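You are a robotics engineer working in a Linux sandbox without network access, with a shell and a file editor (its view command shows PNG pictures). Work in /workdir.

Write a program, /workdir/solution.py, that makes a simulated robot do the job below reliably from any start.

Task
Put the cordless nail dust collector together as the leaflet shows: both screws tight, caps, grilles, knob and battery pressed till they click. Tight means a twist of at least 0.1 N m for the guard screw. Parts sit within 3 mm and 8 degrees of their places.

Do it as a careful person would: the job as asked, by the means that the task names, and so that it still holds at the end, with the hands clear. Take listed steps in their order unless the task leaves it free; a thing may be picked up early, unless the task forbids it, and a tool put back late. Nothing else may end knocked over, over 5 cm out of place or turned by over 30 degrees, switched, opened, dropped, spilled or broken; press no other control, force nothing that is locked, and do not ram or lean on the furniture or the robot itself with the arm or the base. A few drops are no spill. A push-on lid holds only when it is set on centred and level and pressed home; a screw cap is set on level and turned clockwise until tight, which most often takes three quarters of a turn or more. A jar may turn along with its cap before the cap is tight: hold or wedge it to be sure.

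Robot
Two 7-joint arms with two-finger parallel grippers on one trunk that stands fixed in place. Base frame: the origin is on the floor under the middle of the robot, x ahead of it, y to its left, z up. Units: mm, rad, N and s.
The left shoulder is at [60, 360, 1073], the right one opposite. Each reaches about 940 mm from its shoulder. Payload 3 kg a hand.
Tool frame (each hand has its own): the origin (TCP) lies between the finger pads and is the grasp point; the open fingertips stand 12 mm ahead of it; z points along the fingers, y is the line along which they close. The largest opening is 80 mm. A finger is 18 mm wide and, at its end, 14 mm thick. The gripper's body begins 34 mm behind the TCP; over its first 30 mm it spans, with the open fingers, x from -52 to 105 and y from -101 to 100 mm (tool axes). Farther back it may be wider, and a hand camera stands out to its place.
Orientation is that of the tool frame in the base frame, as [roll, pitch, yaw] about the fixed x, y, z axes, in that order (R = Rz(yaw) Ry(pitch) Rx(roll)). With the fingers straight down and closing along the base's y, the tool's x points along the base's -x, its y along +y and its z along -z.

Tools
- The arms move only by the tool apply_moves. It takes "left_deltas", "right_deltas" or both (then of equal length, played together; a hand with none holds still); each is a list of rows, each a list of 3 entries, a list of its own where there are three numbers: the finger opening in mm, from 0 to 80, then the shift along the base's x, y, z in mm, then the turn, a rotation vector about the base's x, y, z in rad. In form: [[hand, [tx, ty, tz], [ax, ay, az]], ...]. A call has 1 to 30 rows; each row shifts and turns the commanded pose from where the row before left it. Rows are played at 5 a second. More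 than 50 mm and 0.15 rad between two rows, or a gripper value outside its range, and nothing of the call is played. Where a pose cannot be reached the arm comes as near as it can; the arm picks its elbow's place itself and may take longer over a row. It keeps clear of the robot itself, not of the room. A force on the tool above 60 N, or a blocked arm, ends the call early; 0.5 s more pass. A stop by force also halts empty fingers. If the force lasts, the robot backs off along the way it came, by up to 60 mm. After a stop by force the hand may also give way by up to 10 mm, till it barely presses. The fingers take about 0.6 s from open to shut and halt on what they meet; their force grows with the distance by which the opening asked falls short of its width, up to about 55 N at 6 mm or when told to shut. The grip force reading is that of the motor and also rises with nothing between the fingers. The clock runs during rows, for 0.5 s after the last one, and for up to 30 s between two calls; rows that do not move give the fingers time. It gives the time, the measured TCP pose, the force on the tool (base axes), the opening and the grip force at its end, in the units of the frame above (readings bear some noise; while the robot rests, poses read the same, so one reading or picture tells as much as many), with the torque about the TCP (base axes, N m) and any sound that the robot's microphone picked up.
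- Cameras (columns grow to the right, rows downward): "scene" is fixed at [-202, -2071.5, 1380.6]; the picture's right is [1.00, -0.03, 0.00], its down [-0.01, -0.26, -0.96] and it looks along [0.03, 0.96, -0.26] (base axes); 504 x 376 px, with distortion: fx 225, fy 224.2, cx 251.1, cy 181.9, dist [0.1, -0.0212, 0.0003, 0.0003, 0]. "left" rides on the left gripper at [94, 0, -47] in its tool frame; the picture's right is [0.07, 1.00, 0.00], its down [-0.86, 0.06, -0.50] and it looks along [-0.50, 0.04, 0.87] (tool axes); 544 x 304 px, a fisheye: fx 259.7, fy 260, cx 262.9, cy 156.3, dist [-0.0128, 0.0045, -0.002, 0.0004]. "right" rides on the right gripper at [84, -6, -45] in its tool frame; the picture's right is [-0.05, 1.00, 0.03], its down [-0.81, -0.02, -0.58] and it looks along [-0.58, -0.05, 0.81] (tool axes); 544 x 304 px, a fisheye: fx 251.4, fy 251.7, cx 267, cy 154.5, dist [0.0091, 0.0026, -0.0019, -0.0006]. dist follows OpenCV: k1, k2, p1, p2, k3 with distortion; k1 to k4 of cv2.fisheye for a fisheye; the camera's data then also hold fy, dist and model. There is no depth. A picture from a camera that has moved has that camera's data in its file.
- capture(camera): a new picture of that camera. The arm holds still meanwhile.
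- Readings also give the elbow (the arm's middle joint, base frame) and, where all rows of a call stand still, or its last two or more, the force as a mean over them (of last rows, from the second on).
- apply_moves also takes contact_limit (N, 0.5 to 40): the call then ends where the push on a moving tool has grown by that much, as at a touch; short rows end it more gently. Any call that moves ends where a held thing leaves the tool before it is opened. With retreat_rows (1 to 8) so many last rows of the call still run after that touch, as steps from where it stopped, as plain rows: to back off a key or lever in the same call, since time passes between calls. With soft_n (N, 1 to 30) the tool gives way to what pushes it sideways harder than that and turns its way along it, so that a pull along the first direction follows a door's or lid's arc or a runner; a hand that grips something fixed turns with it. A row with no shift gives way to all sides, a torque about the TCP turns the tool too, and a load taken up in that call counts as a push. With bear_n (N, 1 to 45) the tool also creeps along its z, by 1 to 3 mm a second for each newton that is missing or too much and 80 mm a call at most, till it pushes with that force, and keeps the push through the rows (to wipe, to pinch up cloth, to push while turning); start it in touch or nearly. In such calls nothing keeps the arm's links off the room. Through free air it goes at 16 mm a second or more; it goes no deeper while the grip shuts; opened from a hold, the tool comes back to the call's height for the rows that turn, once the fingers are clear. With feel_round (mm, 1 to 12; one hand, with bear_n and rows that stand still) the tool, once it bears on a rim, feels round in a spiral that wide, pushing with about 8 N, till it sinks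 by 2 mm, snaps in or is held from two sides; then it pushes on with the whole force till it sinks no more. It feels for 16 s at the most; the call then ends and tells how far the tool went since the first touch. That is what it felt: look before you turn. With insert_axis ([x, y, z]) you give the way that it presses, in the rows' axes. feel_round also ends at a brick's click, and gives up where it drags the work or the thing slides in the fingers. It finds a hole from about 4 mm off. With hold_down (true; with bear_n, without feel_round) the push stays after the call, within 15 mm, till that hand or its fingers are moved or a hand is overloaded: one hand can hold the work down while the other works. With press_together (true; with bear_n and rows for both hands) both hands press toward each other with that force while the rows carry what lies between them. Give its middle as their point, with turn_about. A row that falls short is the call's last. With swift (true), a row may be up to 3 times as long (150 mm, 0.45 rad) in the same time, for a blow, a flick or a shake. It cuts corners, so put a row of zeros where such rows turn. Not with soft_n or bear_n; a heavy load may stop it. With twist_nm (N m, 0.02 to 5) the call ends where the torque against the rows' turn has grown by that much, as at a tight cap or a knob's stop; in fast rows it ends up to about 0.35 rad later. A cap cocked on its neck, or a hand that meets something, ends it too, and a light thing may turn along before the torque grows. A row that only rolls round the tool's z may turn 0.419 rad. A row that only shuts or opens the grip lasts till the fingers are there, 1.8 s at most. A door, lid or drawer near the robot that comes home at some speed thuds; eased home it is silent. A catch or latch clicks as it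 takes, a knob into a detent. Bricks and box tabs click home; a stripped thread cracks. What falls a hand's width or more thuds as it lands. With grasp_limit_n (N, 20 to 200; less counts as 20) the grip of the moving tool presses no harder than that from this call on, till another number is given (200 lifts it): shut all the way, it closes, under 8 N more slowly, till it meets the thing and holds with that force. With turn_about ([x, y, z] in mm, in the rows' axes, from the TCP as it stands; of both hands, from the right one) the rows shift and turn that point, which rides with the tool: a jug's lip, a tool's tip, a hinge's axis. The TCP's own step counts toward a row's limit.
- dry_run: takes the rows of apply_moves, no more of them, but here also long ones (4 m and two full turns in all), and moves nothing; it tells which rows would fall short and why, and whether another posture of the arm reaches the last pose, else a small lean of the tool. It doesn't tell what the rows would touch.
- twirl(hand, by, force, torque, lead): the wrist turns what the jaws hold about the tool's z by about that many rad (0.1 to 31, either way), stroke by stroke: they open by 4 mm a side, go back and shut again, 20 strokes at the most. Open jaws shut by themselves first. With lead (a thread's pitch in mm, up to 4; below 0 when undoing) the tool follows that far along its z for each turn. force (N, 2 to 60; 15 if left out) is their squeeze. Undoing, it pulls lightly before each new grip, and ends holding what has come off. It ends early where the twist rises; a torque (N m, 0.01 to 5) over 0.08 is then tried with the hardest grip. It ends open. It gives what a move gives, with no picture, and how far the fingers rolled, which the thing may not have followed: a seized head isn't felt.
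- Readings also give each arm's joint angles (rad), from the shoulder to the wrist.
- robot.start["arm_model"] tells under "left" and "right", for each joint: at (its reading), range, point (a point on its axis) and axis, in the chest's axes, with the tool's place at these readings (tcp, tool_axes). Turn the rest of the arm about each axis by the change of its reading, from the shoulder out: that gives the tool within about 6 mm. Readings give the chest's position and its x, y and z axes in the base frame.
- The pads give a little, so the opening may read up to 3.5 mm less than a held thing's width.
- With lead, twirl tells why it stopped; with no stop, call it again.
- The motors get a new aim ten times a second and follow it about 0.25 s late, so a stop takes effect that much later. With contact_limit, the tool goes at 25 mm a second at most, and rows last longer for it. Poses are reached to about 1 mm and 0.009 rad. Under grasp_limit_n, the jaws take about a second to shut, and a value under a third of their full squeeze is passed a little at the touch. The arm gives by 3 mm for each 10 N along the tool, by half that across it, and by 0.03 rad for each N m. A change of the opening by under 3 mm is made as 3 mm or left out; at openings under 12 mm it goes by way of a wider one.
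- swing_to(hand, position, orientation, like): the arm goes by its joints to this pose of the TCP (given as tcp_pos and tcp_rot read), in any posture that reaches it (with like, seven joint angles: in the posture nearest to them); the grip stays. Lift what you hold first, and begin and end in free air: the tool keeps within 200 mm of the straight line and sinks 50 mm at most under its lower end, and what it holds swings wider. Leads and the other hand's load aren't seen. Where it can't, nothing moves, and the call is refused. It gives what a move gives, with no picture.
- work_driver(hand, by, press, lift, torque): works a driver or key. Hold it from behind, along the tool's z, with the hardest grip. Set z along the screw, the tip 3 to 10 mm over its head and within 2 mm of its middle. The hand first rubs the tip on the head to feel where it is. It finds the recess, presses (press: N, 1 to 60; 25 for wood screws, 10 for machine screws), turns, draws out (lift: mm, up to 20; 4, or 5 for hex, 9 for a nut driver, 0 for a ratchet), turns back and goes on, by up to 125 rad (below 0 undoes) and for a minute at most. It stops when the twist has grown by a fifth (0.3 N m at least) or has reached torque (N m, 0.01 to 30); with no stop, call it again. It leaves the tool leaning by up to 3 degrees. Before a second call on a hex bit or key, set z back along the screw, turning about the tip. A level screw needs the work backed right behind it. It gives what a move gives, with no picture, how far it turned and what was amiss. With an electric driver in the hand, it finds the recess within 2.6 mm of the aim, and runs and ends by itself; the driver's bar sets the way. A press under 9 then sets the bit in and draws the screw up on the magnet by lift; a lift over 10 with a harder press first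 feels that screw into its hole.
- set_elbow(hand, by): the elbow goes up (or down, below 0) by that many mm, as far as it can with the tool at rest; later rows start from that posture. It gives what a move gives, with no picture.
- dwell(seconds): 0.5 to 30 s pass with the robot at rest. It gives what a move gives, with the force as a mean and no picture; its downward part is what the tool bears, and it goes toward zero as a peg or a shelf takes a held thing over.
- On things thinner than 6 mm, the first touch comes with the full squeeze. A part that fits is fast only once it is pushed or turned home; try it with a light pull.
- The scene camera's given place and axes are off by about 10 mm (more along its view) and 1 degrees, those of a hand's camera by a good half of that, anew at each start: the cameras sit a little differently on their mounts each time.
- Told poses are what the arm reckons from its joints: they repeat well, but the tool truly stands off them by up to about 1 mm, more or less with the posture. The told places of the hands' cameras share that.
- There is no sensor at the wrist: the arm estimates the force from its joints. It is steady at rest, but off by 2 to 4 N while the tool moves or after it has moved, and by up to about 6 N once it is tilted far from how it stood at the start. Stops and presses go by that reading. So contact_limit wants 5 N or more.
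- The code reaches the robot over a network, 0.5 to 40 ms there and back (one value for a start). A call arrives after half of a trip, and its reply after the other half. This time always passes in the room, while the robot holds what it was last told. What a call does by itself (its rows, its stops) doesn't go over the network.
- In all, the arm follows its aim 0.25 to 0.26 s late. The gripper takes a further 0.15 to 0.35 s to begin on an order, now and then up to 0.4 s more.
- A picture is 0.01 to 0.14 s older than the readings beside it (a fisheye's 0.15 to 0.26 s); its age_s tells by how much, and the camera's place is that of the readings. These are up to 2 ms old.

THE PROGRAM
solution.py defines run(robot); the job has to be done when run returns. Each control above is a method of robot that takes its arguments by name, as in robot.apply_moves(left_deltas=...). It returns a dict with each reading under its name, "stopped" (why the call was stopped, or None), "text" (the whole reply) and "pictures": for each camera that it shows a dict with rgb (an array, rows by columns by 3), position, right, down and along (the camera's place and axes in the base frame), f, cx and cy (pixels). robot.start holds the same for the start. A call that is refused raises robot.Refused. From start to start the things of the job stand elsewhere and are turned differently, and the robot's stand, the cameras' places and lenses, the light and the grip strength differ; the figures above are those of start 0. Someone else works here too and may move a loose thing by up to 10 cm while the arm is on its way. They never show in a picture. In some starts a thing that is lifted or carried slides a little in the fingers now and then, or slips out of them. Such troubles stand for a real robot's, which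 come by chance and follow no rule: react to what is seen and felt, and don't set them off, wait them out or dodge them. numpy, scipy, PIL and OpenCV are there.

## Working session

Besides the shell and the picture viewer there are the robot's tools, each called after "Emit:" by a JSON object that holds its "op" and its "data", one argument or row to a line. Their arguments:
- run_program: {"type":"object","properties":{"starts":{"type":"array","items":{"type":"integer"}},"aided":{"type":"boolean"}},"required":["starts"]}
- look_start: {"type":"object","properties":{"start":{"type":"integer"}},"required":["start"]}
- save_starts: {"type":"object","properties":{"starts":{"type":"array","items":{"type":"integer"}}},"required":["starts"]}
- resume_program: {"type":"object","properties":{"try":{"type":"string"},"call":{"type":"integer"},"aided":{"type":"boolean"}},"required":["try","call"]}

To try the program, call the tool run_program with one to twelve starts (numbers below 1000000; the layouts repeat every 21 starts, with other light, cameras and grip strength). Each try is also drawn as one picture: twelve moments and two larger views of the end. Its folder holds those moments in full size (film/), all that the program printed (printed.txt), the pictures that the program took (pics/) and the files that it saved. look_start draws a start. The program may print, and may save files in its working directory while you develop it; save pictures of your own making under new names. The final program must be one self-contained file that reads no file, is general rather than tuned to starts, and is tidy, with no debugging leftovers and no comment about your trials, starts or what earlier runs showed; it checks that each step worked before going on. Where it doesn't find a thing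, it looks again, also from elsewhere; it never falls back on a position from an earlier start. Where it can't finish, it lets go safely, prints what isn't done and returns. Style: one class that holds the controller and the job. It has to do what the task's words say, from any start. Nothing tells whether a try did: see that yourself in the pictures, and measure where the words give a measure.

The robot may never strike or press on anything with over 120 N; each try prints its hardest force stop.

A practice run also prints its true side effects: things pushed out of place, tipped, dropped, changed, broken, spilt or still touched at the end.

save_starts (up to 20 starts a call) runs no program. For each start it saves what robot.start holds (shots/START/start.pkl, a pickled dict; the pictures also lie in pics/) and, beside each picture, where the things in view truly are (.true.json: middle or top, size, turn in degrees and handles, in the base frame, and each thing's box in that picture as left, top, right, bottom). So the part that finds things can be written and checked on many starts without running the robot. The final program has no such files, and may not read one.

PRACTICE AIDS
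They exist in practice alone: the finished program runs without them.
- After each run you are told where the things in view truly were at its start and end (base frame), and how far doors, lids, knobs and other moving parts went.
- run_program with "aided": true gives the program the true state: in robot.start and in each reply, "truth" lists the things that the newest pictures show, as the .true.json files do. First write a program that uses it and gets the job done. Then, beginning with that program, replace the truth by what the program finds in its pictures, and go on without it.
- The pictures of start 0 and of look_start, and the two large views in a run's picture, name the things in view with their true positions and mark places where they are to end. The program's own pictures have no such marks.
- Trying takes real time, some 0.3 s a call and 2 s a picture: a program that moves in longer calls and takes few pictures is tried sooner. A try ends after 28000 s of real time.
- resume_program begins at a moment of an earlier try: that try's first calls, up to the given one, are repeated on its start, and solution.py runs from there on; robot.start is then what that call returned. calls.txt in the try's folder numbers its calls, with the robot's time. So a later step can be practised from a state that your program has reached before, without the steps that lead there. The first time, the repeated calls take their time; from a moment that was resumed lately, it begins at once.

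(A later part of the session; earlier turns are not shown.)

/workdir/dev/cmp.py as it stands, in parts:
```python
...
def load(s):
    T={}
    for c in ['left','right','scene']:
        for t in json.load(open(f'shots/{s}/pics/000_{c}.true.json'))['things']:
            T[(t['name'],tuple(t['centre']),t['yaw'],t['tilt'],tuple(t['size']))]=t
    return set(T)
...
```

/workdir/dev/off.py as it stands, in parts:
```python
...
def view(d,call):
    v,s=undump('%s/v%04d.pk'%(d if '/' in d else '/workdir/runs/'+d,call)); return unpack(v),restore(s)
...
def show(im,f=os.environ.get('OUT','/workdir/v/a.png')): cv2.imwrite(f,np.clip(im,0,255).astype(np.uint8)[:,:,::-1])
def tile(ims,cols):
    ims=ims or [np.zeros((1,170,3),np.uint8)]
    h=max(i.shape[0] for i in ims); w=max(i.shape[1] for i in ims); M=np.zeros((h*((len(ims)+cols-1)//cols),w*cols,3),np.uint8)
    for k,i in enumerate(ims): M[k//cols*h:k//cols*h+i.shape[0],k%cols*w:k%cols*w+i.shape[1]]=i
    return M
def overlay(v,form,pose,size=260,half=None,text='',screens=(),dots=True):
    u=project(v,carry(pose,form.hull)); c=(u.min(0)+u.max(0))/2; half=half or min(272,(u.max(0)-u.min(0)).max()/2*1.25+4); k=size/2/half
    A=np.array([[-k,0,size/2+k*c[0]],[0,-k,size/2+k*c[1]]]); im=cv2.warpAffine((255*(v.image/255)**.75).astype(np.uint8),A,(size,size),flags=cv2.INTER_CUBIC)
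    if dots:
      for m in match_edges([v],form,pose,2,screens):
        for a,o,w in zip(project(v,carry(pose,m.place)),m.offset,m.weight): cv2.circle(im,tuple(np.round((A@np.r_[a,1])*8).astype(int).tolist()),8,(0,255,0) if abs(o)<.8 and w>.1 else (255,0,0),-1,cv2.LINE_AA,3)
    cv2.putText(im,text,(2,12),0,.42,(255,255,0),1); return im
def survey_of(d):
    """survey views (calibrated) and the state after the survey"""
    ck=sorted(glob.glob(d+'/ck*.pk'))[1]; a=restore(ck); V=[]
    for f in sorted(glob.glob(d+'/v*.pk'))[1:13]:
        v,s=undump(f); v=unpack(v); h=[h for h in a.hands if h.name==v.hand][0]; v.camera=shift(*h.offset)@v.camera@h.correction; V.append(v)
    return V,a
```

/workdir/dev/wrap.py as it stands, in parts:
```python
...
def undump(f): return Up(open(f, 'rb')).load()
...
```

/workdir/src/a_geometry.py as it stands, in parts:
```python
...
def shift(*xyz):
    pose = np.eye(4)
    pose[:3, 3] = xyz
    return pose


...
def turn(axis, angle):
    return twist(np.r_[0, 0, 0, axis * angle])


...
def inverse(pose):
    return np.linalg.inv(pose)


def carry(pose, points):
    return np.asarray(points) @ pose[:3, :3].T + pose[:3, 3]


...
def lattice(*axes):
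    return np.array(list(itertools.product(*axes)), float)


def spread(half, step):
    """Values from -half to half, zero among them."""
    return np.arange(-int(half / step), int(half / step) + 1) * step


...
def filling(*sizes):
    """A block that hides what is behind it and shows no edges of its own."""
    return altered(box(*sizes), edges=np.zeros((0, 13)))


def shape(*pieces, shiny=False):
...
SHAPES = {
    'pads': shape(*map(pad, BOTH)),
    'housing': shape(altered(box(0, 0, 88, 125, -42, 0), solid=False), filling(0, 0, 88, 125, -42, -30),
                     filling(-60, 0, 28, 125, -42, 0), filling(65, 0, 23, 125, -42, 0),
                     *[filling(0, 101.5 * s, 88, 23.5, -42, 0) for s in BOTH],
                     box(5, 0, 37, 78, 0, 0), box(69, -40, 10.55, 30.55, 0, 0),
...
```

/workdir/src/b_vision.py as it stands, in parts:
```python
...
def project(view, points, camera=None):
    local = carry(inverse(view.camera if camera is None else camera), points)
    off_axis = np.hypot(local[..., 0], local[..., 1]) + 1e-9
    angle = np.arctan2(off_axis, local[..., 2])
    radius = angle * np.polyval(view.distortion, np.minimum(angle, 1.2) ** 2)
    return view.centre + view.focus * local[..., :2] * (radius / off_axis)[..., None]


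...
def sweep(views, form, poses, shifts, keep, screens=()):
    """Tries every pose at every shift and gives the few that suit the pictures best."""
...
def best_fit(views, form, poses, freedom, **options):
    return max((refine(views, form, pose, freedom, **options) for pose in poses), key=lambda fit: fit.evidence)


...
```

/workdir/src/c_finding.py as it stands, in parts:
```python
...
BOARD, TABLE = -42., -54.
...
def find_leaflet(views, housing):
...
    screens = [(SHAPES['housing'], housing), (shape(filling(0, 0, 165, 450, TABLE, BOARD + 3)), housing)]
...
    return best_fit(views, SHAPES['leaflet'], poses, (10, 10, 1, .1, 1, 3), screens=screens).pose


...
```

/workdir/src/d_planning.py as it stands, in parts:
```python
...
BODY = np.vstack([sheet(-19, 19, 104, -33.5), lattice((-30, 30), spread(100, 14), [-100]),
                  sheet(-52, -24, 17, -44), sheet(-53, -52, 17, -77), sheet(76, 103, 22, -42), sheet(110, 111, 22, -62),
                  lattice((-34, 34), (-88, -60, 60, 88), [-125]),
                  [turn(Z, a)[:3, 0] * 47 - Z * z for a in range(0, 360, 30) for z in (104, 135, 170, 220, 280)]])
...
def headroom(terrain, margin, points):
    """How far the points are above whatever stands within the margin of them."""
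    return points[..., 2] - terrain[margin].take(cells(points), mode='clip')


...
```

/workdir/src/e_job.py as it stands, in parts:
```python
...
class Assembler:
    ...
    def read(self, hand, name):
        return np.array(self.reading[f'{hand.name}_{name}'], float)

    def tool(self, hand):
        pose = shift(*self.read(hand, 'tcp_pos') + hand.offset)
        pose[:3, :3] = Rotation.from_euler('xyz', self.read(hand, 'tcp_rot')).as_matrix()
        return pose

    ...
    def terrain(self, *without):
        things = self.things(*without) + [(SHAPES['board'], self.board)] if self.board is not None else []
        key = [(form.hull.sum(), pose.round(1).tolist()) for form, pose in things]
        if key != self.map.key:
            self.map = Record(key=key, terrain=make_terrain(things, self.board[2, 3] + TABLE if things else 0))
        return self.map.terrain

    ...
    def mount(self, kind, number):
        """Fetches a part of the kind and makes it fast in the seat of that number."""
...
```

```bash
cd /workdir && cat > dev/t36.py <<'E'
exec(open('/workdir/dev/off.py').read())
d='045_start42'
for c in (198,203):
    v,a=view(d,c)
    print(c,a.reading['right_joint angles'],a.reading['right_elbow'],a.reading['right_tcp_pos'])
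    print([l for l in a.reading['text'].split('\n') if 'allow' in l])
v,a=view(d,198)
print(a.leaflet, a.housing, a.board)
print([t for t in v.truth if 'leaflet' in t['name']])
t=a.tool(a.hands[1]); t[2,3]=744
P=carry(t,BODY); h=headroom(a.terrain(),0,P); i=h.argsort()[:8]; print(np.c_[BODY[i],P[i],h[i]])
E
python3 dev/t36.py; python3 -c "
import pickle;s=pickle.load(open('/workdir/shots/0/start.pkl','rb'));print([(j['range']) for j in s['arm_model']['right']['joints']] if 'joints' in s['arm_model']['right'] else s['arm_model']['right'])"
```

```text
198 [-0.284, 1.337, 0.7, 0.852, -0.75, 1.152, -2.801] [384.0, -399.1, 1084.8] [844.3, -327.2, 775.2]
["right joints allow a turn about the tool's z of: [5.061, -0.873]"]
203 [-0.616, 0.417, 0.307, 1.862, -0.195, 1.122, -0.138] [238.0, -454.9, 1329.9] [608.3, -562.6, 927.8]
["right joints allow a turn about the tool's z of: [2.269, -4.014]"]
[[   0.56   -0.01   -0.83  916.74]
 [   0.01    1.     -0.01 -226.3 ]
 [   0.83   -0.      0.56  721.11]
 [   0.      0.      0.      1.  ]] [[   1.      0.07    0.    729.54]
 [  -0.07    1.      0.   -211.11]
 [   0.      0.      1.    773.12]
 [   0.      0.      0.      1.  ]] [[   1.      0.07    0.    730.34]
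 [  -0.07    1.      0.   -210.9 ]
 [   0.      0.      1.    773.12]
 [   0.      0.      0.      1.  ]]
[]
[[ -52.     17.    -44.    791.38 -340.88  788.06   14.94]
 [ -42.67    8.5   -44.    801.27 -333.04  788.08   14.96]
 [ -52.      8.5   -44.    791.96 -332.4   788.11   14.99]
 [ -42.67    0.    -44.    801.85 -324.56  788.13   15.01]
 [ -52.      0.    -44.    792.54 -323.92  788.16   15.04]
 [ -42.67   -8.5   -44.    802.42 -316.08  788.17   15.06]
 [ -52.     -8.5   -44.    793.11 -315.44  788.2    15.08]
 [ -42.67  -17.    -44.    803.   -307.59  788.22   15.1 ]]
{'at': [0.00297, -0.44035, 0.06248, 2.5864, 0.03176, 0.99536, 0.04241], 'range': [[-2.86234, 2.86234], [-1.72788, 1.72788], [-2.86234, 2.86234], [0.10472, 3.03687], [-2.86234, 2.86234], [-0.57596, 3.12414], [-3.64774, 2.07694]], 'point': [[60.0, -360.0, 0.0], [60.0, -360.0, 0.0], [-74.7, -360.4, 285.9], [-0.2, -355.0, 321.0], [366.3, -336.9, 181.0], [366.3, -336.9, 181.0], [454.2, -333.2, 74.0]], 'axis': [[0.0, 0.0, 1.0], [-0.003, 1.0, 0.0], [-0.4262, -0.0013, 0.9046], [-0.0594, 0.9979, -0.0266], [0.838, 0.0354, -0.5446], [-0.0421, 0.9991, 0.0001], [-0.0005, 0.0001, -1.0]], 'slides': [False, False, False, False, False, False, False], 'tcp': [454.1, -333.2, -26.0], 'tool_axes': [[-1.0, 0.0002, 0.0005], [0.0002, 1.0, 0.0001], [-0.0005, 0.0001, -1.0]]}
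```

```bash
cd /workdir && cat > dev/t36.py <<'E'
exec(open('/workdir/dev/off.py').read())
d='runs/045_start42'
for f in sorted(glob.glob(d+'/v*.pk')):
    v,s=undump(f)
    for t in v['truth']:
        if 'leaflet' in t['name']: print(f[-8:],t['centre'],t.get('size'),t.get('turn'),carry(s['leaflet'],SHAPES['leaflet'].middle) if s['leaflet'] is not None else '')
ims=[]
for c in (198,237,276):
    v,a=view(d,c); im=(255*(v.image/255)**.75).astype(np.uint8).copy()
    for p in project(v,carry(a.leaflet,lattice([0],spread(200,10),[0,-6]))): cv2.circle(im,tuple(p.round().astype(int).tolist()),1,(255,0,0),-1)
    for p in project(v,carry(a.board,lattice([160],spread(400,10),[BOARD]))): cv2.circle(im,tuple(p.round().astype(int).tolist()),1,(0,255,0),-1)
    ims.append(im[::-1,::-1]); print(v.camera[:3,3], a.hands[1].mount[:3,3])
show(tile(ims,3))
E
python3 dev/t36.py | awk 'NR%6==1 || /^\[/'; grep -h "TOUCH" runs/04[2-5]*/log.txt | grep "conta=8" | awk '{gsub(/\[|\]/," "); s=($2=="r")?-360:360; r=sqrt(($5-60)^2+($6-s)^2); print int(r), $0}' | sort -n | tail -12
```

```text
v0039.pk [1001.0, -231.0, 851.0] [420.0, 193.0, 265.0] None [1009.14 -224.98  851.76]
v0080.pk [1001.0, -231.0, 851.0] [420.0, 193.0, 265.0] None [1009.14 -224.98  851.76]
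v0109.pk [1001.0, -231.0, 851.0] [420.0, 193.0, 265.0] None [1009.14 -224.98  851.76]
v0157.pk [1001.0, -231.0, 851.0] [420.0, 193.0, 265.0] None [1009.14 -224.98  851.76]
v0181.pk [1001.0, -231.0, 851.0] [420.0, 193.0, 265.0] None [1009.14 -224.98  851.76]
v0235.pk [1001.0, -231.0, 851.0] [420.0, 193.0, 265.0] None [1009.14 -224.98  851.76]
[ 936.83 -328.1   817.93] [ 85.59  -3.61 -42.8 ]
[ 936.72 -333.36  817.61] [ 85.59  -3.61 -42.8 ]
[ 936.99 -326.18  818.15] [ 85.59  -3.61 -42.8 ]
676   697 r n8 t1304/2118   714.3 -187.8  820.9  F  -1.  0.  2.  M0.32 w0.0/30 conta=8 TOUCH8
686   906 r n8 t1717/2893   700.9 -113.2  810.8  F   0. -1.  0.  M0.27 w0.0/47 conta=8 TOUCH8
694   671 r n8 t1328/1775  684.9 -57.5 820.5  F  0. 0. 1.  M0.11 w0.0/51 conta=8 TOUCH8
697   579 r n8 t1120/1825   726.9 -154.2  823.7  F  -2.  0.  3.  M0.14 w0.0/32 conta=8 TOUCH8
698   624 r n8 t1179/1912  706.6 -94.8 818.8  F  2. 2. 2.  M0.16 w0.0/42 conta=8 TOUCH8
698   626 r n8 t1193/1882  700.2 -79.6 822.1  F  -0. -1.  0.  M-0.05 w0.0/31 conta=8 TOUCH8
744   595 r n8 t1190/1625   796.8 -256.5  814.3  F   2. -2.  3.  M0.10 w0.0/48 conta=8 TOUCH8
745   646 r n8 t1225/1916   788.3 -201.6  816.   F  2. 1. 0.  M-0.12 w0.0/47 conta=8 TOUCH8
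750   753 r n8 t1362/2295  751.7 -69.6 811.8  F   1.  0. -0.  M-0.06 w0.0/28 conta=8 TOUCH8
786   199 r n7 t426/748   845.6 -327.6  752.4  F  -1. -0. -1.  M-0.17 w19.4/0 conta=8 TOUCH7
786   238 r n7 t539/894   846.3 -327.8  751.4  F  -2. -0. -4.  M-0.12 w18.7/0 conta=8 TOUCH7
786   277 r n7 t653/1033   845.8 -327.   749.5  F  -4. -1. -1.  M0.16 w18.7/0 conta=8 TOUCH7
```

View /workdir/v/a.png

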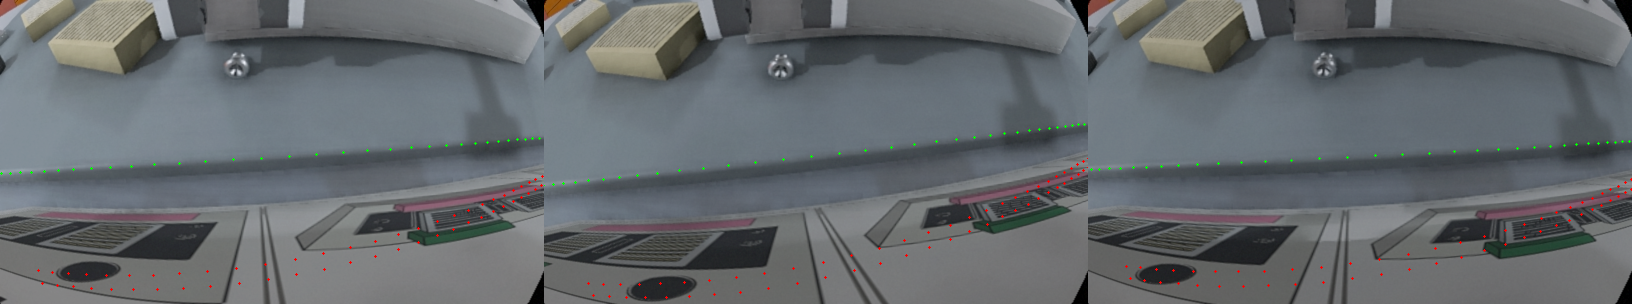

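```bash
cd /workdir && cat src/c_finding.py; cat dev/t35.py
```

```text
# ---------------------------------------------------------------- the parts
# Heights are measured from the housing's top. A part's own frame stands at its foot, turned as when assembled.

BOARD, TABLE = -42., -54.
UPRIGHT, ON_SIDE, UPSIDE_DOWN = (turn(Y, a) for a in (0, 90, 180))


def kind_of_part(name, seats, entry, breadth, tint=None, attitudes=(UPRIGHT,), turned=False, clicks=False):
    """entry: how far above its seat the part begins to fit. tint: its hue and saturation. turned: it is round."""
    form = SHAPES[name]
    return Record(name=name, form=form, seats=[shift(*seat) for seat in seats], entry=entry, breadth=breadth, tint=tint,
                  attitudes=attitudes, turned=turned, clicks=clicks, small=form.radius < 20, height=form.hull[:, 2].max(),
                  spins=np.array([turn(Z, a) for a in range(0, 360, 10 if turned else 180)]))


ANY_WAY_UP = (UPRIGHT, ON_SIDE, UPSIDE_DOWN)
FAN = kind_of_part('fan', [(5, -41, -30), (5, 41, -30)], 24, 60, (-150, .45), turned=True)
CAP = kind_of_part('cap', [(5, -41, -11.5), (5, 41, -11.5)], 5.5, 17, (-2, .8), ANY_WAY_UP, turned=True, clicks=True)
GUARD = kind_of_part('guard', [(5, 0, 0)], 7, 86)
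SCREW = kind_of_part('screw', [(5, 94, 0), (5, -94, 0)], 4, 11, None, (turn(Y, 74), UPSIDE_DOWN), turned=True)
FILTER = kind_of_part('filter', [(5, 41, 4), (5, -41, 4)], 6, 50, (41, .22))
GRILLE = kind_of_part('grille', [(5, 41, 17), (5, -41, 17)], 7, 50, clicks=True)
BATTERY = kind_of_part('battery', [(69, -40, -24)], 24, 40, (135, .25), (UPRIGHT, ON_SIDE), clicks=True)
KNOB = kind_of_part('knob', [(69, 70, 1.7)], 9.5, 26, None, ANY_WAY_UP, turned=True, clicks=True)
REST = kind_of_part('rest', [(-66, 0, -9)], 9, 34, (-15, .25), [turn(Y, a) for a in (0, 34, -34, 90, -90)])
DRIVER = kind_of_part('driver', [], 0, 26, (28, .6), [turn(Y, 87.6)], turned=True)


# ---------------------------------------------------------------- finding the parts

PLAN_CELL = 1.5
PLAN = lattice(spread(270, PLAN_CELL) + 40, spread(600, PLAN_CELL), [BOARD + 4]).reshape(361, 801, 3)


def find_housing(view, level):
    """The housing in a picture from high above."""
    poses = [shift(x, y, level) @ turn(Z, yaw) for x in (690, 770) for y in spread(200, 80) + view.camera[1, 3]
             for yaw in spread(14, 2)]
    poses = sweep([view], SHAPES['housing'], poses, lattice(spread(40, 3), spread(40, 3), [0]), 4)
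    return best_fit([view], SHAPES['housing'], poses, (20, 20, 20, .5, .5, 5), reaches=(6, 4, 2.5, 1.5))


def find_leaflet(views, housing):
    """The leaflet's pose. It leans back behind the board, whose edge must not be taken for its foot."""
    screens = [(SHAPES['housing'], housing), (shape(filling(0, 0, 165, 450, TABLE, BOARD + 3)), housing)]
    poses = [housing @ shift(205, y, -50) @ turn(Z, yaw) @ turn(Y, -55) for y in spread(140, 70) for yaw in spread(16, 2)]
    poses = sweep(views, SHAPES['leaflet'], poses, lattice(spread(28, 2), spread(36, 3), [0]), 6, screens)
    return best_fit(views, SHAPES['leaflet'], poses, (10, 10, 1, .1, 1, 3), screens=screens).pose


def levelled(pose):
    return shift(*pose[:3, 3]) @ turn(Z, np.degrees(np.arctan2(pose[1, 0], pose[0, 0])))


def colours(view, board, things):
    """The view's colours as logarithms, measured against the board's grey."""
    if not hasattr(view, 'colour'):
        points = carry(board, lattice(spread(150, 8), spread(430, 8), [BOARD]))
        pixels, colour = project(view, points), np.log(blur(view.image, .7) + 8)
        bare = in_sight(view, points) & (sample(cover(view, things, 2), pixels) == 0)
        view.colour = colour - np.median(sample(colour, pixels)[bare] if bare.sum() > 20 else colour.reshape(-1, 3), 0)
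    return view.colour


def likeness(kind, colour):
    """From 0 to 1: how much the colours are that of the kind of part."""
    chroma = colour @ np.exp(2j * np.pi * np.arange(3) / 3).astype(np.complex64)
    if kind.tint is None:
        return np.clip(2 - np.abs(chroma) / .15, 0, 1) * (np.clip(-colour.mean(-1), 0, 1) if kind is GUARD else 1)
    chroma = chroma * np.exp(-1j * np.radians(kind.tint[0])) / kind.tint[1]
    return np.clip(chroma.real - 1.3 * np.abs(chroma.imag), 0, 1) * np.clip(3.2 - chroma.real, 0, 1)


def cue(kind, colour, free):
    """A map that peaks where a part of the kind may lie, from colours laid out on the board's plane."""
    size, light, match = kind.breadth / PLAN_CELL, colour.mean(-1), likeness(kind, colour) * free
    if kind.tint or kind is GUARD:
        return blur(match, .3 * size) - cv2.blur(match, (int(2.5 * size),) * 2)
    across, down = np.gradient(light)
    grain = (across + 1j * down) ** 2 * match
    if kind is KNOB:
        grain /= np.abs(grain) + 4e-4
        offsets = lattice(spread(13, 1), spread(13, 1)).reshape(27, 27, 2) @ (1, 1j)
        ring = np.exp(2j * np.angle(offsets) - (np.abs(offsets) - size / 2) ** 2 / 2) / (8 * size)
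        roundness = cv2.filter2D(grain.real, -1, ring.real) + cv2.filter2D(grain.imag, -1, ring.imag)
        return blur(cv2.dilate(np.maximum(roundness, 0) ** 2, disc(2)), 1.5) * match
    striped = np.hypot(blur(grain.real, .3 * size), blur(grain.imag, .3 * size))
    if kind is GRILLE:
        return 4 * np.sqrt(striped)
    speckled = np.sqrt(np.maximum(blur(np.abs(grain), .3 * size) - 1.1 * striped, 0))
    return 6 * np.sqrt(speckled * blur(cv2.morphologyEx(light, cv2.MORPH_TOPHAT, disc(4)) * free, .3 * size))


def likely_spots(kind, views, board, things, area, count):
    """The most promising places for a part of the kind within an area of the plan, apart from the things known."""
    total, weights = np.zeros((2,) + PLAN.shape[:2])
    points = carry(board, PLAN)
    things = [(form, pose) for form, pose in things if kind.small or form is not SHAPES['blocks']]
    for view in views:
        pixels, ray = project(view, points), view.camera[:3, 3] - points
        free = in_picture(view, pixels) & (sample(cover(view, [*things, *view.screens], 2), pixels) == 0)
        weight = (ray[..., 2] * 9e4 / length(ray) ** 3) ** 2 * blur(free, .15 * min(kind.breadth, 30)) ** 6
        total += weight * cue(kind, sample(colours(view, board, things), pixels), free)
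        weights += weight
    merit = total / (weights + .05) * area
    spots, least = [], max(.08, .25 * merit.max())
    while len(spots) < count and merit.max() > least:
        peak, cut = np.unravel_index(merit.argmax(), merit.shape), .45 * merit.max()
        around = length(points - points[peak]) < 1.6 * kind.form.radius
        labels = cv2.connectedComponents((around & (merit > cut)).astype(np.uint8))[1]
        blob = labels == labels[peak]
        spots.append(np.average(points[blob], 0, merit[blob] - cut * (kind.form.radius < 60)))
        merit[blob | (length(points - spots[-1]) < min(1.2 * kind.form.radius + 4, 2 * kind.breadth))] = 0
    return spots


def best_views(views, point, count, things=()):
    seeing = [v for v in views if in_sight(v, point + lattice(*[spread(6, 6)] * 3), things).mean() > .3]
    return sorted(seeing, key=lambda v: length(v.camera[:3, 3] - point))[:count]


def nearby(things, point, distance):
    return [(form, pose) for form, pose in things if length(carry(pose, form.hull) - point).min() < distance]


def purity(kind, views, pose):
    """From 0 to 1: how well the colours inside the part's outline suit its kind."""
    values = np.concatenate([likeness(kind, v.colour[cover(v, [(kind.form, pose)]) > 0]) for v in views])
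    return values.sum() / (len(values) + 5)


def resting(form, pose, spot, level):
    """The pose moved so that the shape's middle is over the spot and its lowest point at the level."""
    return shift(*(spot - carry(pose, form.middle))[:2], level - carry(pose, form.hull)[:, 2].min()) @ pose


def lies(form, attitude, yaws, terrain, spot):
    """The poses in which the shape comes to rest near the spot when it is let down in the attitude."""
    around = spread(form.radius + 16, 3)
    count = 6 * (np.ptp(headroom(terrain, 0, spot + lattice(around, around, [0]))) > 3)
    angles = np.minimum(9, 800 / np.ptp(carry(attitude, form.hull), axis=0)[1::-1])
    tilts = np.array([twist([0, 0, 0, *steps * angles, 0]) for steps in lattice(spread(count, 1), spread(count, 1))])
    places, found = cells(spot + lattice(spread(16, 8), spread(16, 8), [0])) - cells(spot), {}
    for yaw in yaws:
        poses = turn(Z, yaw) @ tilts @ attitude @ shift(*-form.middle)
        points = spot + carry_each(poses, form.sparse)[:, None]
        falls = (np.float32(points[..., 2]) - terrain[0].take(cells(points) + places[:, None], mode='clip')).min(-1)
        for place, lowest in enumerate((carry_each(poses, form.balance[None])[..., 2] - falls).argmin(0)):
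            for tilt in (lowest, len(tilts) // 2):
                found[yaw, tilt, round(falls[tilt, place] / 4)] = shift(*spot - falls[tilt, place] * Z) @ poses[tilt]
    return list(found.values())


def examine(kind, views, board, things, terrain, spot, span):
    """The best fit of a part of the kind within the span of the spot, over all the ways in which it can lie."""
    form, views = kind.form, best_views(views, spot + 12 * Z * (not kind.small), 5, things)
    for view in views:
        colours(view, board, things)
    things, fits = nearby(things, spot, form.radius + 60), []
    if form.shiny:
        metal = [thing for thing in things if thing[0] is DRIVER.form]
        beside = [thing for thing in things if not hidden(*thing, spot, spot[None] - 50 * Z).any()]
        views = [altered(v, glint=v.glint * (cover(v, metal, 11) + cover(v, beside, 2) == 0)) for v in views]
    shifts = lattice(*[spread(span, .6 + .018 * form.radius)] * 2, [0])
    freedom = (4, 4, .7, .5, .5, 10) if kind.small else (4, 4, 3, 5, 5, 6)
    for attitude in kind.attitudes if views else []:
        yaws = np.arange(0, 360 if kind.turned else 180, min(15, 300 / form.radius))
        poses = lies(form, attitude, [0] if kind.turned and abs(attitude[2, 2]) > .99 else yaws, terrain, spot)
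        if form.radius > 60:
            poses = sorted(poses, key=lambda pose: -purity(kind, views[:2], pose))[:16 + len(poses) // 12]
        fits.append(best_fit(views, form, sweep(views[:3], form, poses, shifts, 2 + len(poses) // 60, things), freedom, screens=things))
    fits = [fit for fit in fits if purity(kind, views[:3], fit.pose) > (.12 if kind is DRIVER else .3)
            and all(inside(*thing, carry(fit.pose, (form.sparse + form.balance) / 2)).mean() < .2 for thing in things)]
    return max(fits, key=lambda fit: fit.evidence, default=Record(pose=shift(*spot), share=0, evidence=-np.inf))


def fit_in_seat(kind, views, seat, things):
    """The fit of a part that is in the seat, or on its way into it."""
    depth = kind.entry / 2
    return follow(views, kind.form, shift(0, 0, depth) @ seat, (1, 1, depth), [0], (.7, .7, 1, 1, 1, 1), things)


def settled(kind, pose, board):
    """The pose set exactly on the board or the table, if it nearly rests there."""
    ups = np.array([(attitude @ spin)[2, :3] for attitude in kind.attitudes for spin in kind.spins]) @ pose[:3, :3].T
    up = ups[ups[:, 2].argmax()]
    upright = turn(unit(np.cross(up, Z)), angle_between(up, Z)) @ pose
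    for level in (BOARD, TABLE):
        exact = resting(kind.form, upright, carry(pose, kind.form.middle), board[2, 3] + level)
        if length(carry(exact, kind.form.hull) - carry(pose, kind.form.hull)).max() < 3.5 + kind.form.radius / 80:
            return exact
    return pose


def label_up(views, pose, things):
    """The battery's pose, turned end for end if its lettering is not at the top."""
    lettering = 0
    for view, face in itertools.product(views, BOTH):
        ends = [carry(pose, lattice([10 * face], spread(22, .5), 23 + end * np.arange(9, 19, .5))) for end in BOTH]
        ray = view.camera[:3, 3] - pose[:3, 3]
        facing = face * unit(ray) @ pose[:3, 0]
        if facing > .3 and all(in_sight(view, end[::37], things).all() for end in ends):
            top, bottom = (sample(view.image, project(view, end))[:, 0].std() for end in ends)
            lettering += facing * (top - bottom)
    return pose if lettering >= 0 else pose @ shift(0, 0, 46) @ turn(X, 180)
exec(open('/workdir/dev/off.py').read())
for d in sorted(glob.glob('runs/04[1-3]*')):
    if len(glob.glob(d+'/ck*.pk'))<2: continue
    V,a=survey_of(d); T=[t for t in truths(V) if 'leaflet' in t['name']]
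    L=find_leaflet([v for v in V if v.camera[0,2]>.2],a.housing); c=carry(L,SHAPES['leaflet'].middle)
    if T: print(d[14:],carry(inverse(a.housing),T[0]['centre'])[:2].round(),(c-T[0]['centre'])[:2].round(),end='; ')
    if d.endswith('t3'): show(tile([overlay(v,SHAPES['leaflet'],L,330,screens=[(SHAPES['housing'],a.housing)]) for v in V if v.camera[0,2]>.2][:6],3))
```

```bash
cd /workdir && cat src/b_vision.py; cat dev/par.sh
```

```text
# ---------------------------------------------------------------- pictures

def blur(image, sigma):
    return cv2.GaussianBlur(np.asarray(image, np.float32), (0, 0), sigma)


def disc(radius):
    return cv2.getStructuringElement(cv2.MORPH_ELLIPSE, (2 * radius + 1,) * 2)


def layers(image):
    """The picture, how its edges run at each pixel, and how much each pixel glints."""
    smooth = blur(16 * np.sqrt(image + 8), .6)
    across, down = (cv2.Scharr(smooth, -1, *order) / 32 for order in ((1, 0), (0, 1)))
    xx, yy, xy = dot(across, across), dot(down, down), dot(across, down)
    peaks = cv2.morphologyEx(blur(np.log(image.mean(-1) + 8), .5), cv2.MORPH_TOPHAT, disc(3))
    return dict(image=image, grain=np.dstack([xx - yy, 2 * xy]) / (xx + yy + 16)[..., None], glint=peaks / (peaks + .15))


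def told_pose(picture):
    pose = shift(*picture['position'])
    pose[:3, :3] = Rotation.from_matrix(np.array([picture[k] for k in ('right', 'down', 'along')]).T).as_matrix()
    return pose


def make_view(picture, hand, opening):
    """A picture with its lens, its camera's pose, and the fingers that stand before the camera."""
    told = shift(*hand.offset) @ told_pose(picture)
    tool = told @ inverse(hand.mount)
    return Record(**layers(np.asarray(picture['rgb'], np.float32)), told=told, camera=told @ hand.correction,
                  tool=tool, screens=[(fingers(opening), tool)],
                  focus=np.array([picture['f'], picture['fy']]), centre=np.array([picture['cx'], picture['cy']]),
                  distortion=np.r_[picture['dist'][::-1], 1])


def project(view, points, camera=None):
    local = carry(inverse(view.camera if camera is None else camera), points)
    off_axis = np.hypot(local[..., 0], local[..., 1]) + 1e-9
    angle = np.arctan2(off_axis, local[..., 2])
    radius = angle * np.polyval(view.distortion, np.minimum(angle, 1.2) ** 2)
    return view.centre + view.focus * local[..., :2] * (radius / off_axis)[..., None]


def sample(image, pixels, smoothness=cv2.INTER_LINEAR):
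    pixels = np.asarray(pixels, np.float32)
    grid = pixels.reshape(len(pixels), -1, 2)
    values = cv2.remap(image, grid, None, smoothness, borderMode=cv2.BORDER_REPLICATE)
    return values.reshape(pixels.shape[:-1] + image.shape[2:])


def in_picture(view, pixels):
    size = np.array(view.image.shape[1::-1])
    return (pixels > 3).all(-1) & (pixels < size - 4).all(-1) & (length(pixels - view.centre) < .47 * size[0])


def in_sight(view, points, screens=()):
    seen = in_picture(view, project(view, points))
    for form, pose in (*view.screens, *screens):
        seen[seen] = ~hidden(form, pose, view.camera[:3, 3], points[seen]).any(-1)
    return seen


def cover(view, things, border=0):
    """The pixels that the things fill, with a border in pixels."""
    mask = np.zeros(view.image.shape[:2], np.uint8)
    for form, pose in things:
        for solid in form.solids:
            corners = np.clip(project(view, carry(pose, solid.hull)), -2000, 2000)
            cv2.fillConvexPoly(mask, cv2.convexHull(corners.round().astype(np.int32)), 1)
    return cv2.dilate(mask, disc(border))


def outline(view, form, pose, screens=()):
    """The shape's visible edge samples: places in its own frame, and their normals in the picture."""
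    edges = form.edges
    place, run, first, second, rounding = edges[:, :3], edges[:, 3:6], edges[:, 6:9], edges[:, 9:12], edges[:, 12]
    to_eye = carry(inverse(pose), view.camera[:3, 3]) - place
    square = to_eye - run * dot(to_eye, run)[:, None]
    facing = np.sort([dot(unit(to_eye), first), dot(unit(to_eye), second)], axis=0)
    flank, crease = length(first) == 0, facing[0] > 0
    side = unit(np.cross(run, to_eye))
    side[dot(side, first + second) < 0] *= -1
    grazing = unit(side + unit(square) * (rounding / (length(square) + 1e-9))[:, None])
    place = place + rounding[:, None] * np.where(crease[:, None], unit(first + second), grazing)
    seen = np.where(flank, length(square) > rounding + .1 * length(to_eye), facing[1] > .08 * (rounding <= 2))
    seen &= ~(crease & (rounding > 2))
    others = form.owner[seen, None] != np.arange(len(form.solids))
    seen[seen] = ~(hidden(form, pose, view.camera[:3, 3], carry(pose, place[seen])) & others).any(-1)
    seen[seen] = in_sight(view, carry(pose, place[seen]), screens)
    place, run = place[seen], run[seen]
    heading = unit(project(view, carry(pose, place + .1 * run)) - project(view, carry(pose, place)))
    return place, heading[:, ::-1] * (-1, 1)


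def nearest_edges(view, pixels, normals, reach):
    """For each sample, how far along its normal the picture has an edge, and how clear that edge is."""
    steps = spread(reach + 1, .5)
    line = pixels[:, None] + normals[:, None] * steps[:, None]
    sideways = normals[:, None, ::-1] * (-.7, .7)
    profile = sum(sample(view.image, line + k * sideways, cv2.INTER_CUBIC) for k in (-1, 0, 1)) / 3
    slope = length(profile[:, 2:] - profile[:, :-2])
    before, here, after, steps = slope[:, :-2], slope[:, 1:-1], slope[:, 2:], steps[2:-2]
    merit = np.sqrt(here) * (here >= before) * (here >= after) * np.exp(-.7 * (steps / reach) ** 2)
    best = np.arange(len(pixels)), merit.argmax(1)
    offset = steps[best[1]] + .25 * (before - after)[best] / ((before - 2 * here + after)[best] - 1e-6)
    contrast = here[best] * 8 / np.sqrt(np.abs(profile.mean((1, 2))) + 8)
    found = merit[best] > 0
    return offset * found, np.clip((contrast - 2.5) / 8, 0, 1) * found


def match_edges(views, form, pose, reach, screens=()):
    matches = []
    for view in views:
        place, normals = outline(view, form, pose, screens)
        if len(place):
            pixels = project(view, carry(pose, place))
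            offset, weight = nearest_edges(view, pixels, normals, reach)
            matches.append(Record(view=view, place=place, normals=normals, offset=offset, weight=weight,
                                  pixels=pixels + normals * offset[:, None]))
    return matches


def misfit(match, pose, camera=None):
    return dot(project(match.view, carry(pose, match.place), camera) - match.pixels, match.normals) * match.weight


def agreement(view, pixels, normals):
    """From -1 to 1: how well the picture's edges at the pixels run as the normals ask."""
    doubled = np.stack([normals[:, 0] ** 2 - normals[:, 1] ** 2, 2 * normals[:, 0] * normals[:, 1]], -1)
    return dot(sample(view.grain, pixels), doubled)


def merits(view, form, pose, shifts, screens):
    """How well the picture suits the shape at each shift of the pose. Shiny metal also shows by its glints."""
    place, normals = outline(view, form, pose, screens)
    if not len(place):
        return np.zeros(len(shifts))
    points = carry(pose, place)
    pixels = project(view, points)
    slopes = np.stack([project(view, points + axis) - pixels for axis in np.eye(3)])
    merit = (agreement(view, pixels + np.tensordot(shifts, slopes, 1), normals) - .2).sum(1)
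    if form.shiny:
        inside = np.argwhere(cover(view, [(form, pose)]))[::2, ::-1]
        merit += 225 * sample(view.glint, inside + (shifts @ slopes.mean(1))[:, None]).mean(1)
    return merit


def sweep(views, form, poses, shifts, keep, screens=()):
    """Tries every pose at every shift and gives the few that suit the pictures best."""
    ranking = []
    for pose in poses:
        merit = sum(merits(view, form, pose, shifts, screens) for view in views)
        ranking.append((merit.max(), shift(*shifts[merit.argmax()]) @ pose))
    return [pose for _, pose in sorted(ranking, key=lambda entry: -entry[0])[:keep]]


def fit_edges(views, form, posed, change, freedom, reaches, screens):
    for reach in reaches:
        matches = match_edges(views, form, posed(change), reach, screens)

        def errors(values):
            return np.concatenate([np.zeros(0)] + [misfit(m, posed(values)) for m in matches])

        for _ in range(3):
            error = errors(change)
            slopes = np.stack([(errors(change + step) - error) / .01 for step in np.eye(6) * .01], 1)
            trust, prior = 1 / (.35 + (2.5 * error / reach) ** 2), 1 / freedom ** 2
            change = change - np.linalg.solve(slopes.T * trust @ slopes + np.diag(prior),
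                                              slopes.T * trust @ error + prior * change)
    support = extent = 0
    for m in match_edges(views, form, posed(change), 2, screens):
        room = 1 / np.exp(-cdist(m.pixels, m.pixels, 'sqeuclidean') / 3).sum(1)
        support += room @ (np.exp(-m.offset ** 2 / 1.5) * np.sqrt(m.weight) * (agreement(m.view, m.pixels, m.normals) > .25))
        extent += room.sum()
    return Record(pose=posed(change), extent=extent, share=support / (extent + 3), evidence=(support - .3 * extent) / np.sqrt(extent + 10))


def fit_glints(views, form, posed, change, freedom, screens):
    """Fits a screw. On its head it fills fewer pixels, which flatters its glints, so that counts for less."""
    moves = lattice(*[spread(f, .4) if f > .9 else [0] for f in freedom[:3]], [0], [0], [0])
    shifts = moves[:, :3] @ [(posed(step) - posed(0 * step))[:3, 3] for step in np.eye(6)[:3]]
    fits = []
    for turned in lattice([0], [0], [0], *[spread(1.5 * f, 4) for f in freedom[3:]]) + change:
        merit = sum(merits(view, form, posed(turned), shifts, screens) for view in views) - 2 * length((turned + moves) / freedom) ** 2
        fits.append((merit.max(), posed(turned + moves[merit.argmax()])))
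    merit, pose = max(fits, key=lambda fit: fit[0])
    counts = [len(outline(view, form, pose, screens)[0]) for view in views]
    return Record(pose=pose, extent=sum(counts), share=merit / 100 / max(np.count_nonzero(counts), 1),
                  evidence=merit * (1 + .14 * min(pose[2, 2], 0)))


def refine(views, form, pose, freedom, reaches=(4, 2.5, 1.5), screens=(), axes=np.eye(4), expected=None):
    """Fits the shape to the pictures.

    freedom says how far the pose is likely to stand off the expected one, along and about the axes.
    The result holds the pose, the extent of its visible edges, the share of them that the pictures
    bear out, and the evidence for it.
    """
    expected, freedom = pose if expected is None else expected, np.array(freedom, float)
    pivot = axes.copy()
    pivot[:3, 3] = carry(expected, form.middle)
    rest = inverse(pivot) @ expected
    change = untwist(inverse(pivot) @ pose @ inverse(rest))

    def posed(values):
        return pivot @ twist(values) @ rest

    if form.shiny:
        return fit_glints(views, form, posed, change, freedom, screens)
    return fit_edges(views, form, posed, change, freedom, reaches, screens)


def best_fit(views, form, poses, freedom, **options):
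    return max((refine(views, form, pose, freedom, **options) for pose in poses), key=lambda fit: fit.evidence)


def follow(views, form, pose, spans, angles, freedom, screens=()):
    """Fits a shape that may have moved by the spans, and turned about the vertical by one of the angles."""
    middle, near = carry(pose, form.middle), np.minimum(spans, 36)
    poses = [shift(*middle + place) @ turn(Z, angle) @ shift(*-middle) @ pose
             for angle in angles for place in lattice(*[spread(span, 70) for span in spans])]
    shifts = lattice(*[spread(span, max(near.max() / 24, .5)) for span in near])
    return best_fit(views, form, [pose] + sweep(views, form, poses, shifts, 2, screens), freedom, screens=screens)


def calibrate(views, housing, level=None):
    """The housing's pose, and the error of the camera's told pose, from pictures of one open hand.

    The housing, seen from several sides, gives the camera's turn; the finger pads give its place.
    level is the height of the housing's top, where it has been felt.
    """
    form, pads, values = SHAPES['housing'], SHAPES['pads'], np.zeros(10)
    bare = [altered(v, screens=[], camera=inverse(v.tool) @ v.told) for v in views]
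    mount, guess, on_pads = bare[0].camera, housing, []

    def unpack(v):
        return guess @ twist(np.r_[v[6:9], 0, 0, v[9]]), twist(v[:6])

    def errors(v):
        pose, fix = unpack(v)
        return np.concatenate([misfit(m, pose, m.view.told @ fix) for m in on_housing]
                              + [misfit(m, np.eye(4), mount @ fix) for m in on_pads]
                              + [v * .01, np.full(3000, pose[2, 3] - level if level else 0) * .3])

    on_housing = []
    for view in views:
        poses = sweep([view], form, [housing @ turn(Z, a) for a in spread(2, 1)],
                      lattice(spread(30, 1.5), spread(30, 1.5), spread(18, 6)), 2)
        alone = best_fit([view], form, poses, (20, 20, 20, 3, 3, 3), reaches=(6, 4, 2.5, 1.5))
        on_housing += match_edges([view], form, alone.pose, 1.5) if alone.share > .4 else []
    for step, reach in enumerate((3, 2, 1.5, 1.5, 1.5)):
        values = least_squares(errors, values, loss='cauchy' if step else 'soft_l1', f_scale=reach / 3).x
        housing, correction = unpack(values)
        for view, own in zip(views, bare):
            view.camera, own.camera = view.told @ correction, mount @ correction
        on_housing = match_edges(views, form, housing, reach)
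        if step == 1:
            poses = sweep(bare, pads, [np.eye(4)], lattice(*[spread(5, .7)] * 3), 1)
            seen = best_fit(bare, pads, poses, (9, 9, 9, .01, .01, .01))
            on_pads = match_edges(bare, pads, seen.pose, 1.5) if seen.share > .35 else []
    return housing, correction
export OMP_NUM_THREADS=1 OPENBLAS_NUM_THREADS=1
OUT=/workdir/v/p1.png python $1 1 2 3 4 5 6 > /tmp/p1.txt 2>&1 &
OUT=/workdir/v/p2.png python $1 7 13 15 16 20 > /tmp/p2.txt 2>&1; wait; cat /tmp/p1.txt /tmp/p2.txt
python -c "
import cv2,numpy as np
a=[cv2.imread('/workdir/v/p%d.png'%i) for i in (1,2)]; cv2.imwrite('/workdir/v/a.png',np.vstack(a))"
```

```bash
cd /workdir && cat > dev/t35.py <<'E'
exec(open('/workdir/dev/off.py').read())
for d in sorted(glob.glob('runs/04[1-5]*')):
    if len(glob.glob(d+'/ck*.pk'))<2 or not os.path.exists(d+'/v0005.pk'): continue
    V,a=survey_of(d); T=[t for f in sorted(glob.glob(d+'/v*.pk'))[:30] for t in undump(f)[0]['truth'] if 'leaflet' in t['name']]
    L=find_leaflet([v for v in V if v.camera[0,2]>.2],a.housing); c=carry(L,SHAPES['leaflet'].middle)
    if T: print(d[14:],carry(inverse(a.housing),T[0]['centre']).round(),(c-T[0]['centre']).round(),'yaw %.0f %s'%(np.degrees(np.arctan2(L[1,0],L[0,0]))-90,[v for k,v in T[0].items() if 'turn' in k or 'yaw' in k or 'tilt' in k]),'lean %.1f'%np.degrees(np.arcsin(L[2,0])))
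    if d.endswith('5_start42'): show(tile([overlay(v,SHAPES['leaflet'],L,400,screens=[(SHAPES['housing'],a.housing)]) for v in V if v.camera[0,2]>.2][:6],3))
E
python3 dev/t35.py
```

```text
19 [292. -40.  78.] [-2. -0.  1.] yaw -100 [-100.0, 0] lean 54.6
21 [272.  -0.  78.] [6. 5. 1.] yaw -89 [-94.0, 0] lean 55.2
2 [298. -48.  78.] [-1. -1.  1.] yaw -92 [-92.0, 0] lean 54.8
21 [272.  -0.  78.] [-13.   1.   2.] yaw -95 [-94.0, 0] lean 56.1
7 [292. -15.  79.] [-2.  1.  2.] yaw -92 [-92.0, 0] lean 54.3
1 [301.   1.  79.] [-4. -0.  2.] yaw -84 [-84.0, 0] lean 54.2
10 [292. -73.  78.] [-1. -2.  2.] yaw -87 [-87.0, 0] lean 54.2
12 [293. -28.  78.] [-2. -2.  2.] yaw -89 [-88.0, 0] lean 53.7
15 [289.  30.  79.] [-2.  1.  0.] yaw -86 [-86.0, 0] lean 55.2
20 [295. -65.  80.] [-1.  4. -1.] yaw -85 [-85.0, 0] lean 55.6
3 [308. -51.  79.] [-2. -1.  1.] yaw -90 [-90.0, 0] lean 55.0
8 [282.  -7.  78.] [-3.  0.  3.] yaw -87 [-87.0, 0] lean 54.3
9 [303.  93.  79.] [-2. -0.  1.] yaw -90 [-90.0, 0] lean 54.3
11 [313. -10.  77.] [-1.  0.  2.] yaw -97 [-97.0, 0] lean 55.3
15 [289.  30.  79.] [-2.  6.  0.] yaw -86 [-86.0, 0] lean 55.7
17 [294. -17.  78.] [1. 5. 1.] yaw -99 [-99.0, 0] lean 55.9
19 [292. -40.  78.] [-2. -1.  2.] yaw -100 [-100.0, 0] lean 54.4
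3 [308. -51.  79.] [-1.  0.  1.] yaw -90 [-90.0, 0] lean 55.2
42 [271.   0.  78.] [8. 6. 1.] yaw -89 [-94.0, 0] lean 55.8
5 [279. -37.  79.] [-1. -1.  2.] yaw -84 [-84.0, 0] lean 54.2
```

View /workdir/v/a.png

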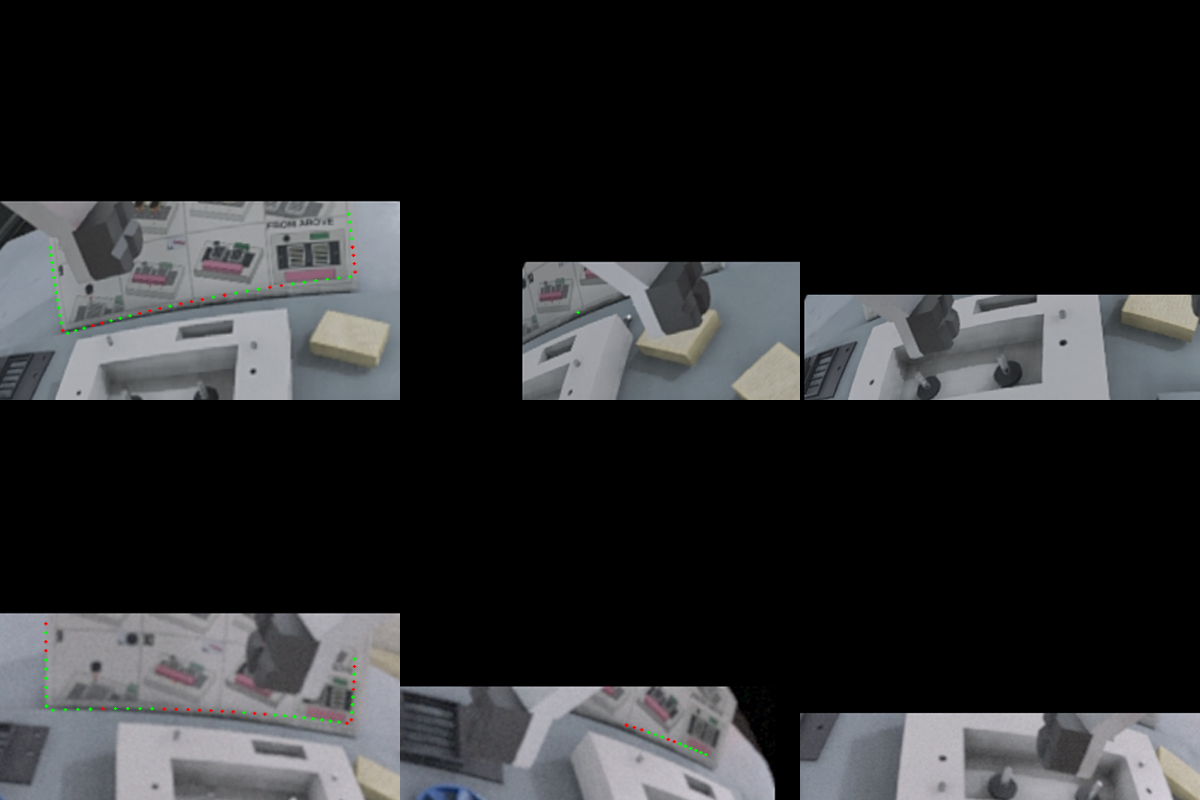

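```bash
cd /workdir && cat > dev/t35.py <<'E'
exec(open('/workdir/dev/off.py').read())
def fl(views, housing, m, fr):
    screens = [(SHAPES['housing'], housing), (shape(filling(0, 0, m[0], 450, TABLE, BOARD + m[1])), housing)]
    poses = [housing @ shift(200, y, -50) @ turn(Z, yaw) @ turn(Y, -55) for y in spread(140, 70) for yaw in spread(16, 2)]
    poses = sweep(views, SHAPES['leaflet'], poses, lattice(spread(32, 2), spread(36, 3), [0]), 6, screens)
    return best_fit(views, SHAPES['leaflet'], poses, fr, screens=screens).pose
for d in sorted(glob.glob('runs/04[1-5]*')):
    if len(glob.glob(d+'/ck*.pk'))<2 or not os.path.exists(d+'/v0005.pk'): continue
    V,a=survey_of(d); T=[t for f in sorted(glob.glob(d+'/v*.pk'))[:30] for t in undump(f)[0]['truth'] if 'leaflet' in t['name']]
    if not T: continue
    print('%3s'%d[14:],end=' ')
    for m,fr in (((165,3),(10, 10, 1, .1, 1, 3)),((165,3),(10, 10, .3, .1, .1, 3)),((163,1),(10, 10, .3, .1, .1, 3))):
        L=fl(V,a.housing,m,fr); c=carry(L,SHAPES['leaflet'].middle)
        print('%-18s'%(c-T[0]['centre']).round(),'%4.0f'%(np.degrees(np.arctan2(L[1,0],L[0,0]))-90-[v for k,v in T[0].items() if 'turn' in k or 'yaw' in k][0]),end=' | ')
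    print()
E
python3 dev/t35.py
```

```text
 19 [-2. -0.  2.]        -0 | [-2. -0.  1.]        -0 | [-2. -0.  1.]        -0 | 
 21 [-4.  1.  3.]        -0 | [-3.  1.  2.]        -0 | [-3.  1.  2.]        -0 | 
  2 [-3.  1.  2.]         0 | [-2.  1.  1.]         0 | [-2.  1.  1.]         0 | 
 21 [-4.  1.  3.]        -0 | [-3.  1.  2.]        -0 | [-3.  1.  2.]        -0 | 
  7 [-3.  0.  2.]        -0 | [-2.  0.  1.]        -0 | [-2.  0.  1.]        -0 | 
  1 [-8. -0.  5.]        -0 | [-3. -1.  1.]        -0 | [-3. -1.  1.]        -0 | 
 10 [-1. -1.  2.]         0 | [-2. -1.  2.]         0 | [-2. -1.  2.]         0 | 
 12 [-3. -0.  2.]        -1 | [-2. -0.  1.]        -1 | [-2. -0.  1.]        -1 | 
 15 [-5.  1.  2.]        -0 | [-3.  0.  1.]        -0 | [-3.  0.  1.]        -0 | 
 20 [-2.  1.  0.]         0 | [-2.  1. -0.]         0 | [-2.  1. -0.]         0 | 
  3 [-3.  0.  1.]         0 | [-3.  0.  1.]         0 | [-3.  0.  1.]         0 | 
  8 [-4. -0.  4.]         0 | [-1. -0.  1.]         0 | [-1. -0.  1.]         0 | 
  9 [-3. -1.  2.]        -0 | [-2. 13.  1.]         0 | [-2. 13.  1.]         0 | 
 11 [-4. -0.  4.]         0 | [-3. -0.  2.]         1 | [-3. -0.  2.]         1 | 
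 15 [-3.  7.  1.]        -0 | [-3.  7.  1.]        -0 | [-3.  7.  1.]        -0 | 
 17 [-2.  2.  2.]        -0 | [-1.  2.  1.]        -0 | [-1.  2.  1.]        -0 | 
 19 [-3. -1.  2.]        -0 | [-1. -0.  1.]        -0 | [-1. -0.  1.]        -0 | 
  3 [-3.  1.  2.]         0 | [-3.  1.  1.]         0 | [-3.  1.  1.]         0 | 
 42 [-2.  4.  2.]        -0 | [-2.  4.  2.]        -0 | [-2.  4.  2.]        -0 | 
  5 [-4. -1.  3.]        -0 | [-1. -0.  1.]        -0 | [-1. -0.  1.]        -0 | 
```

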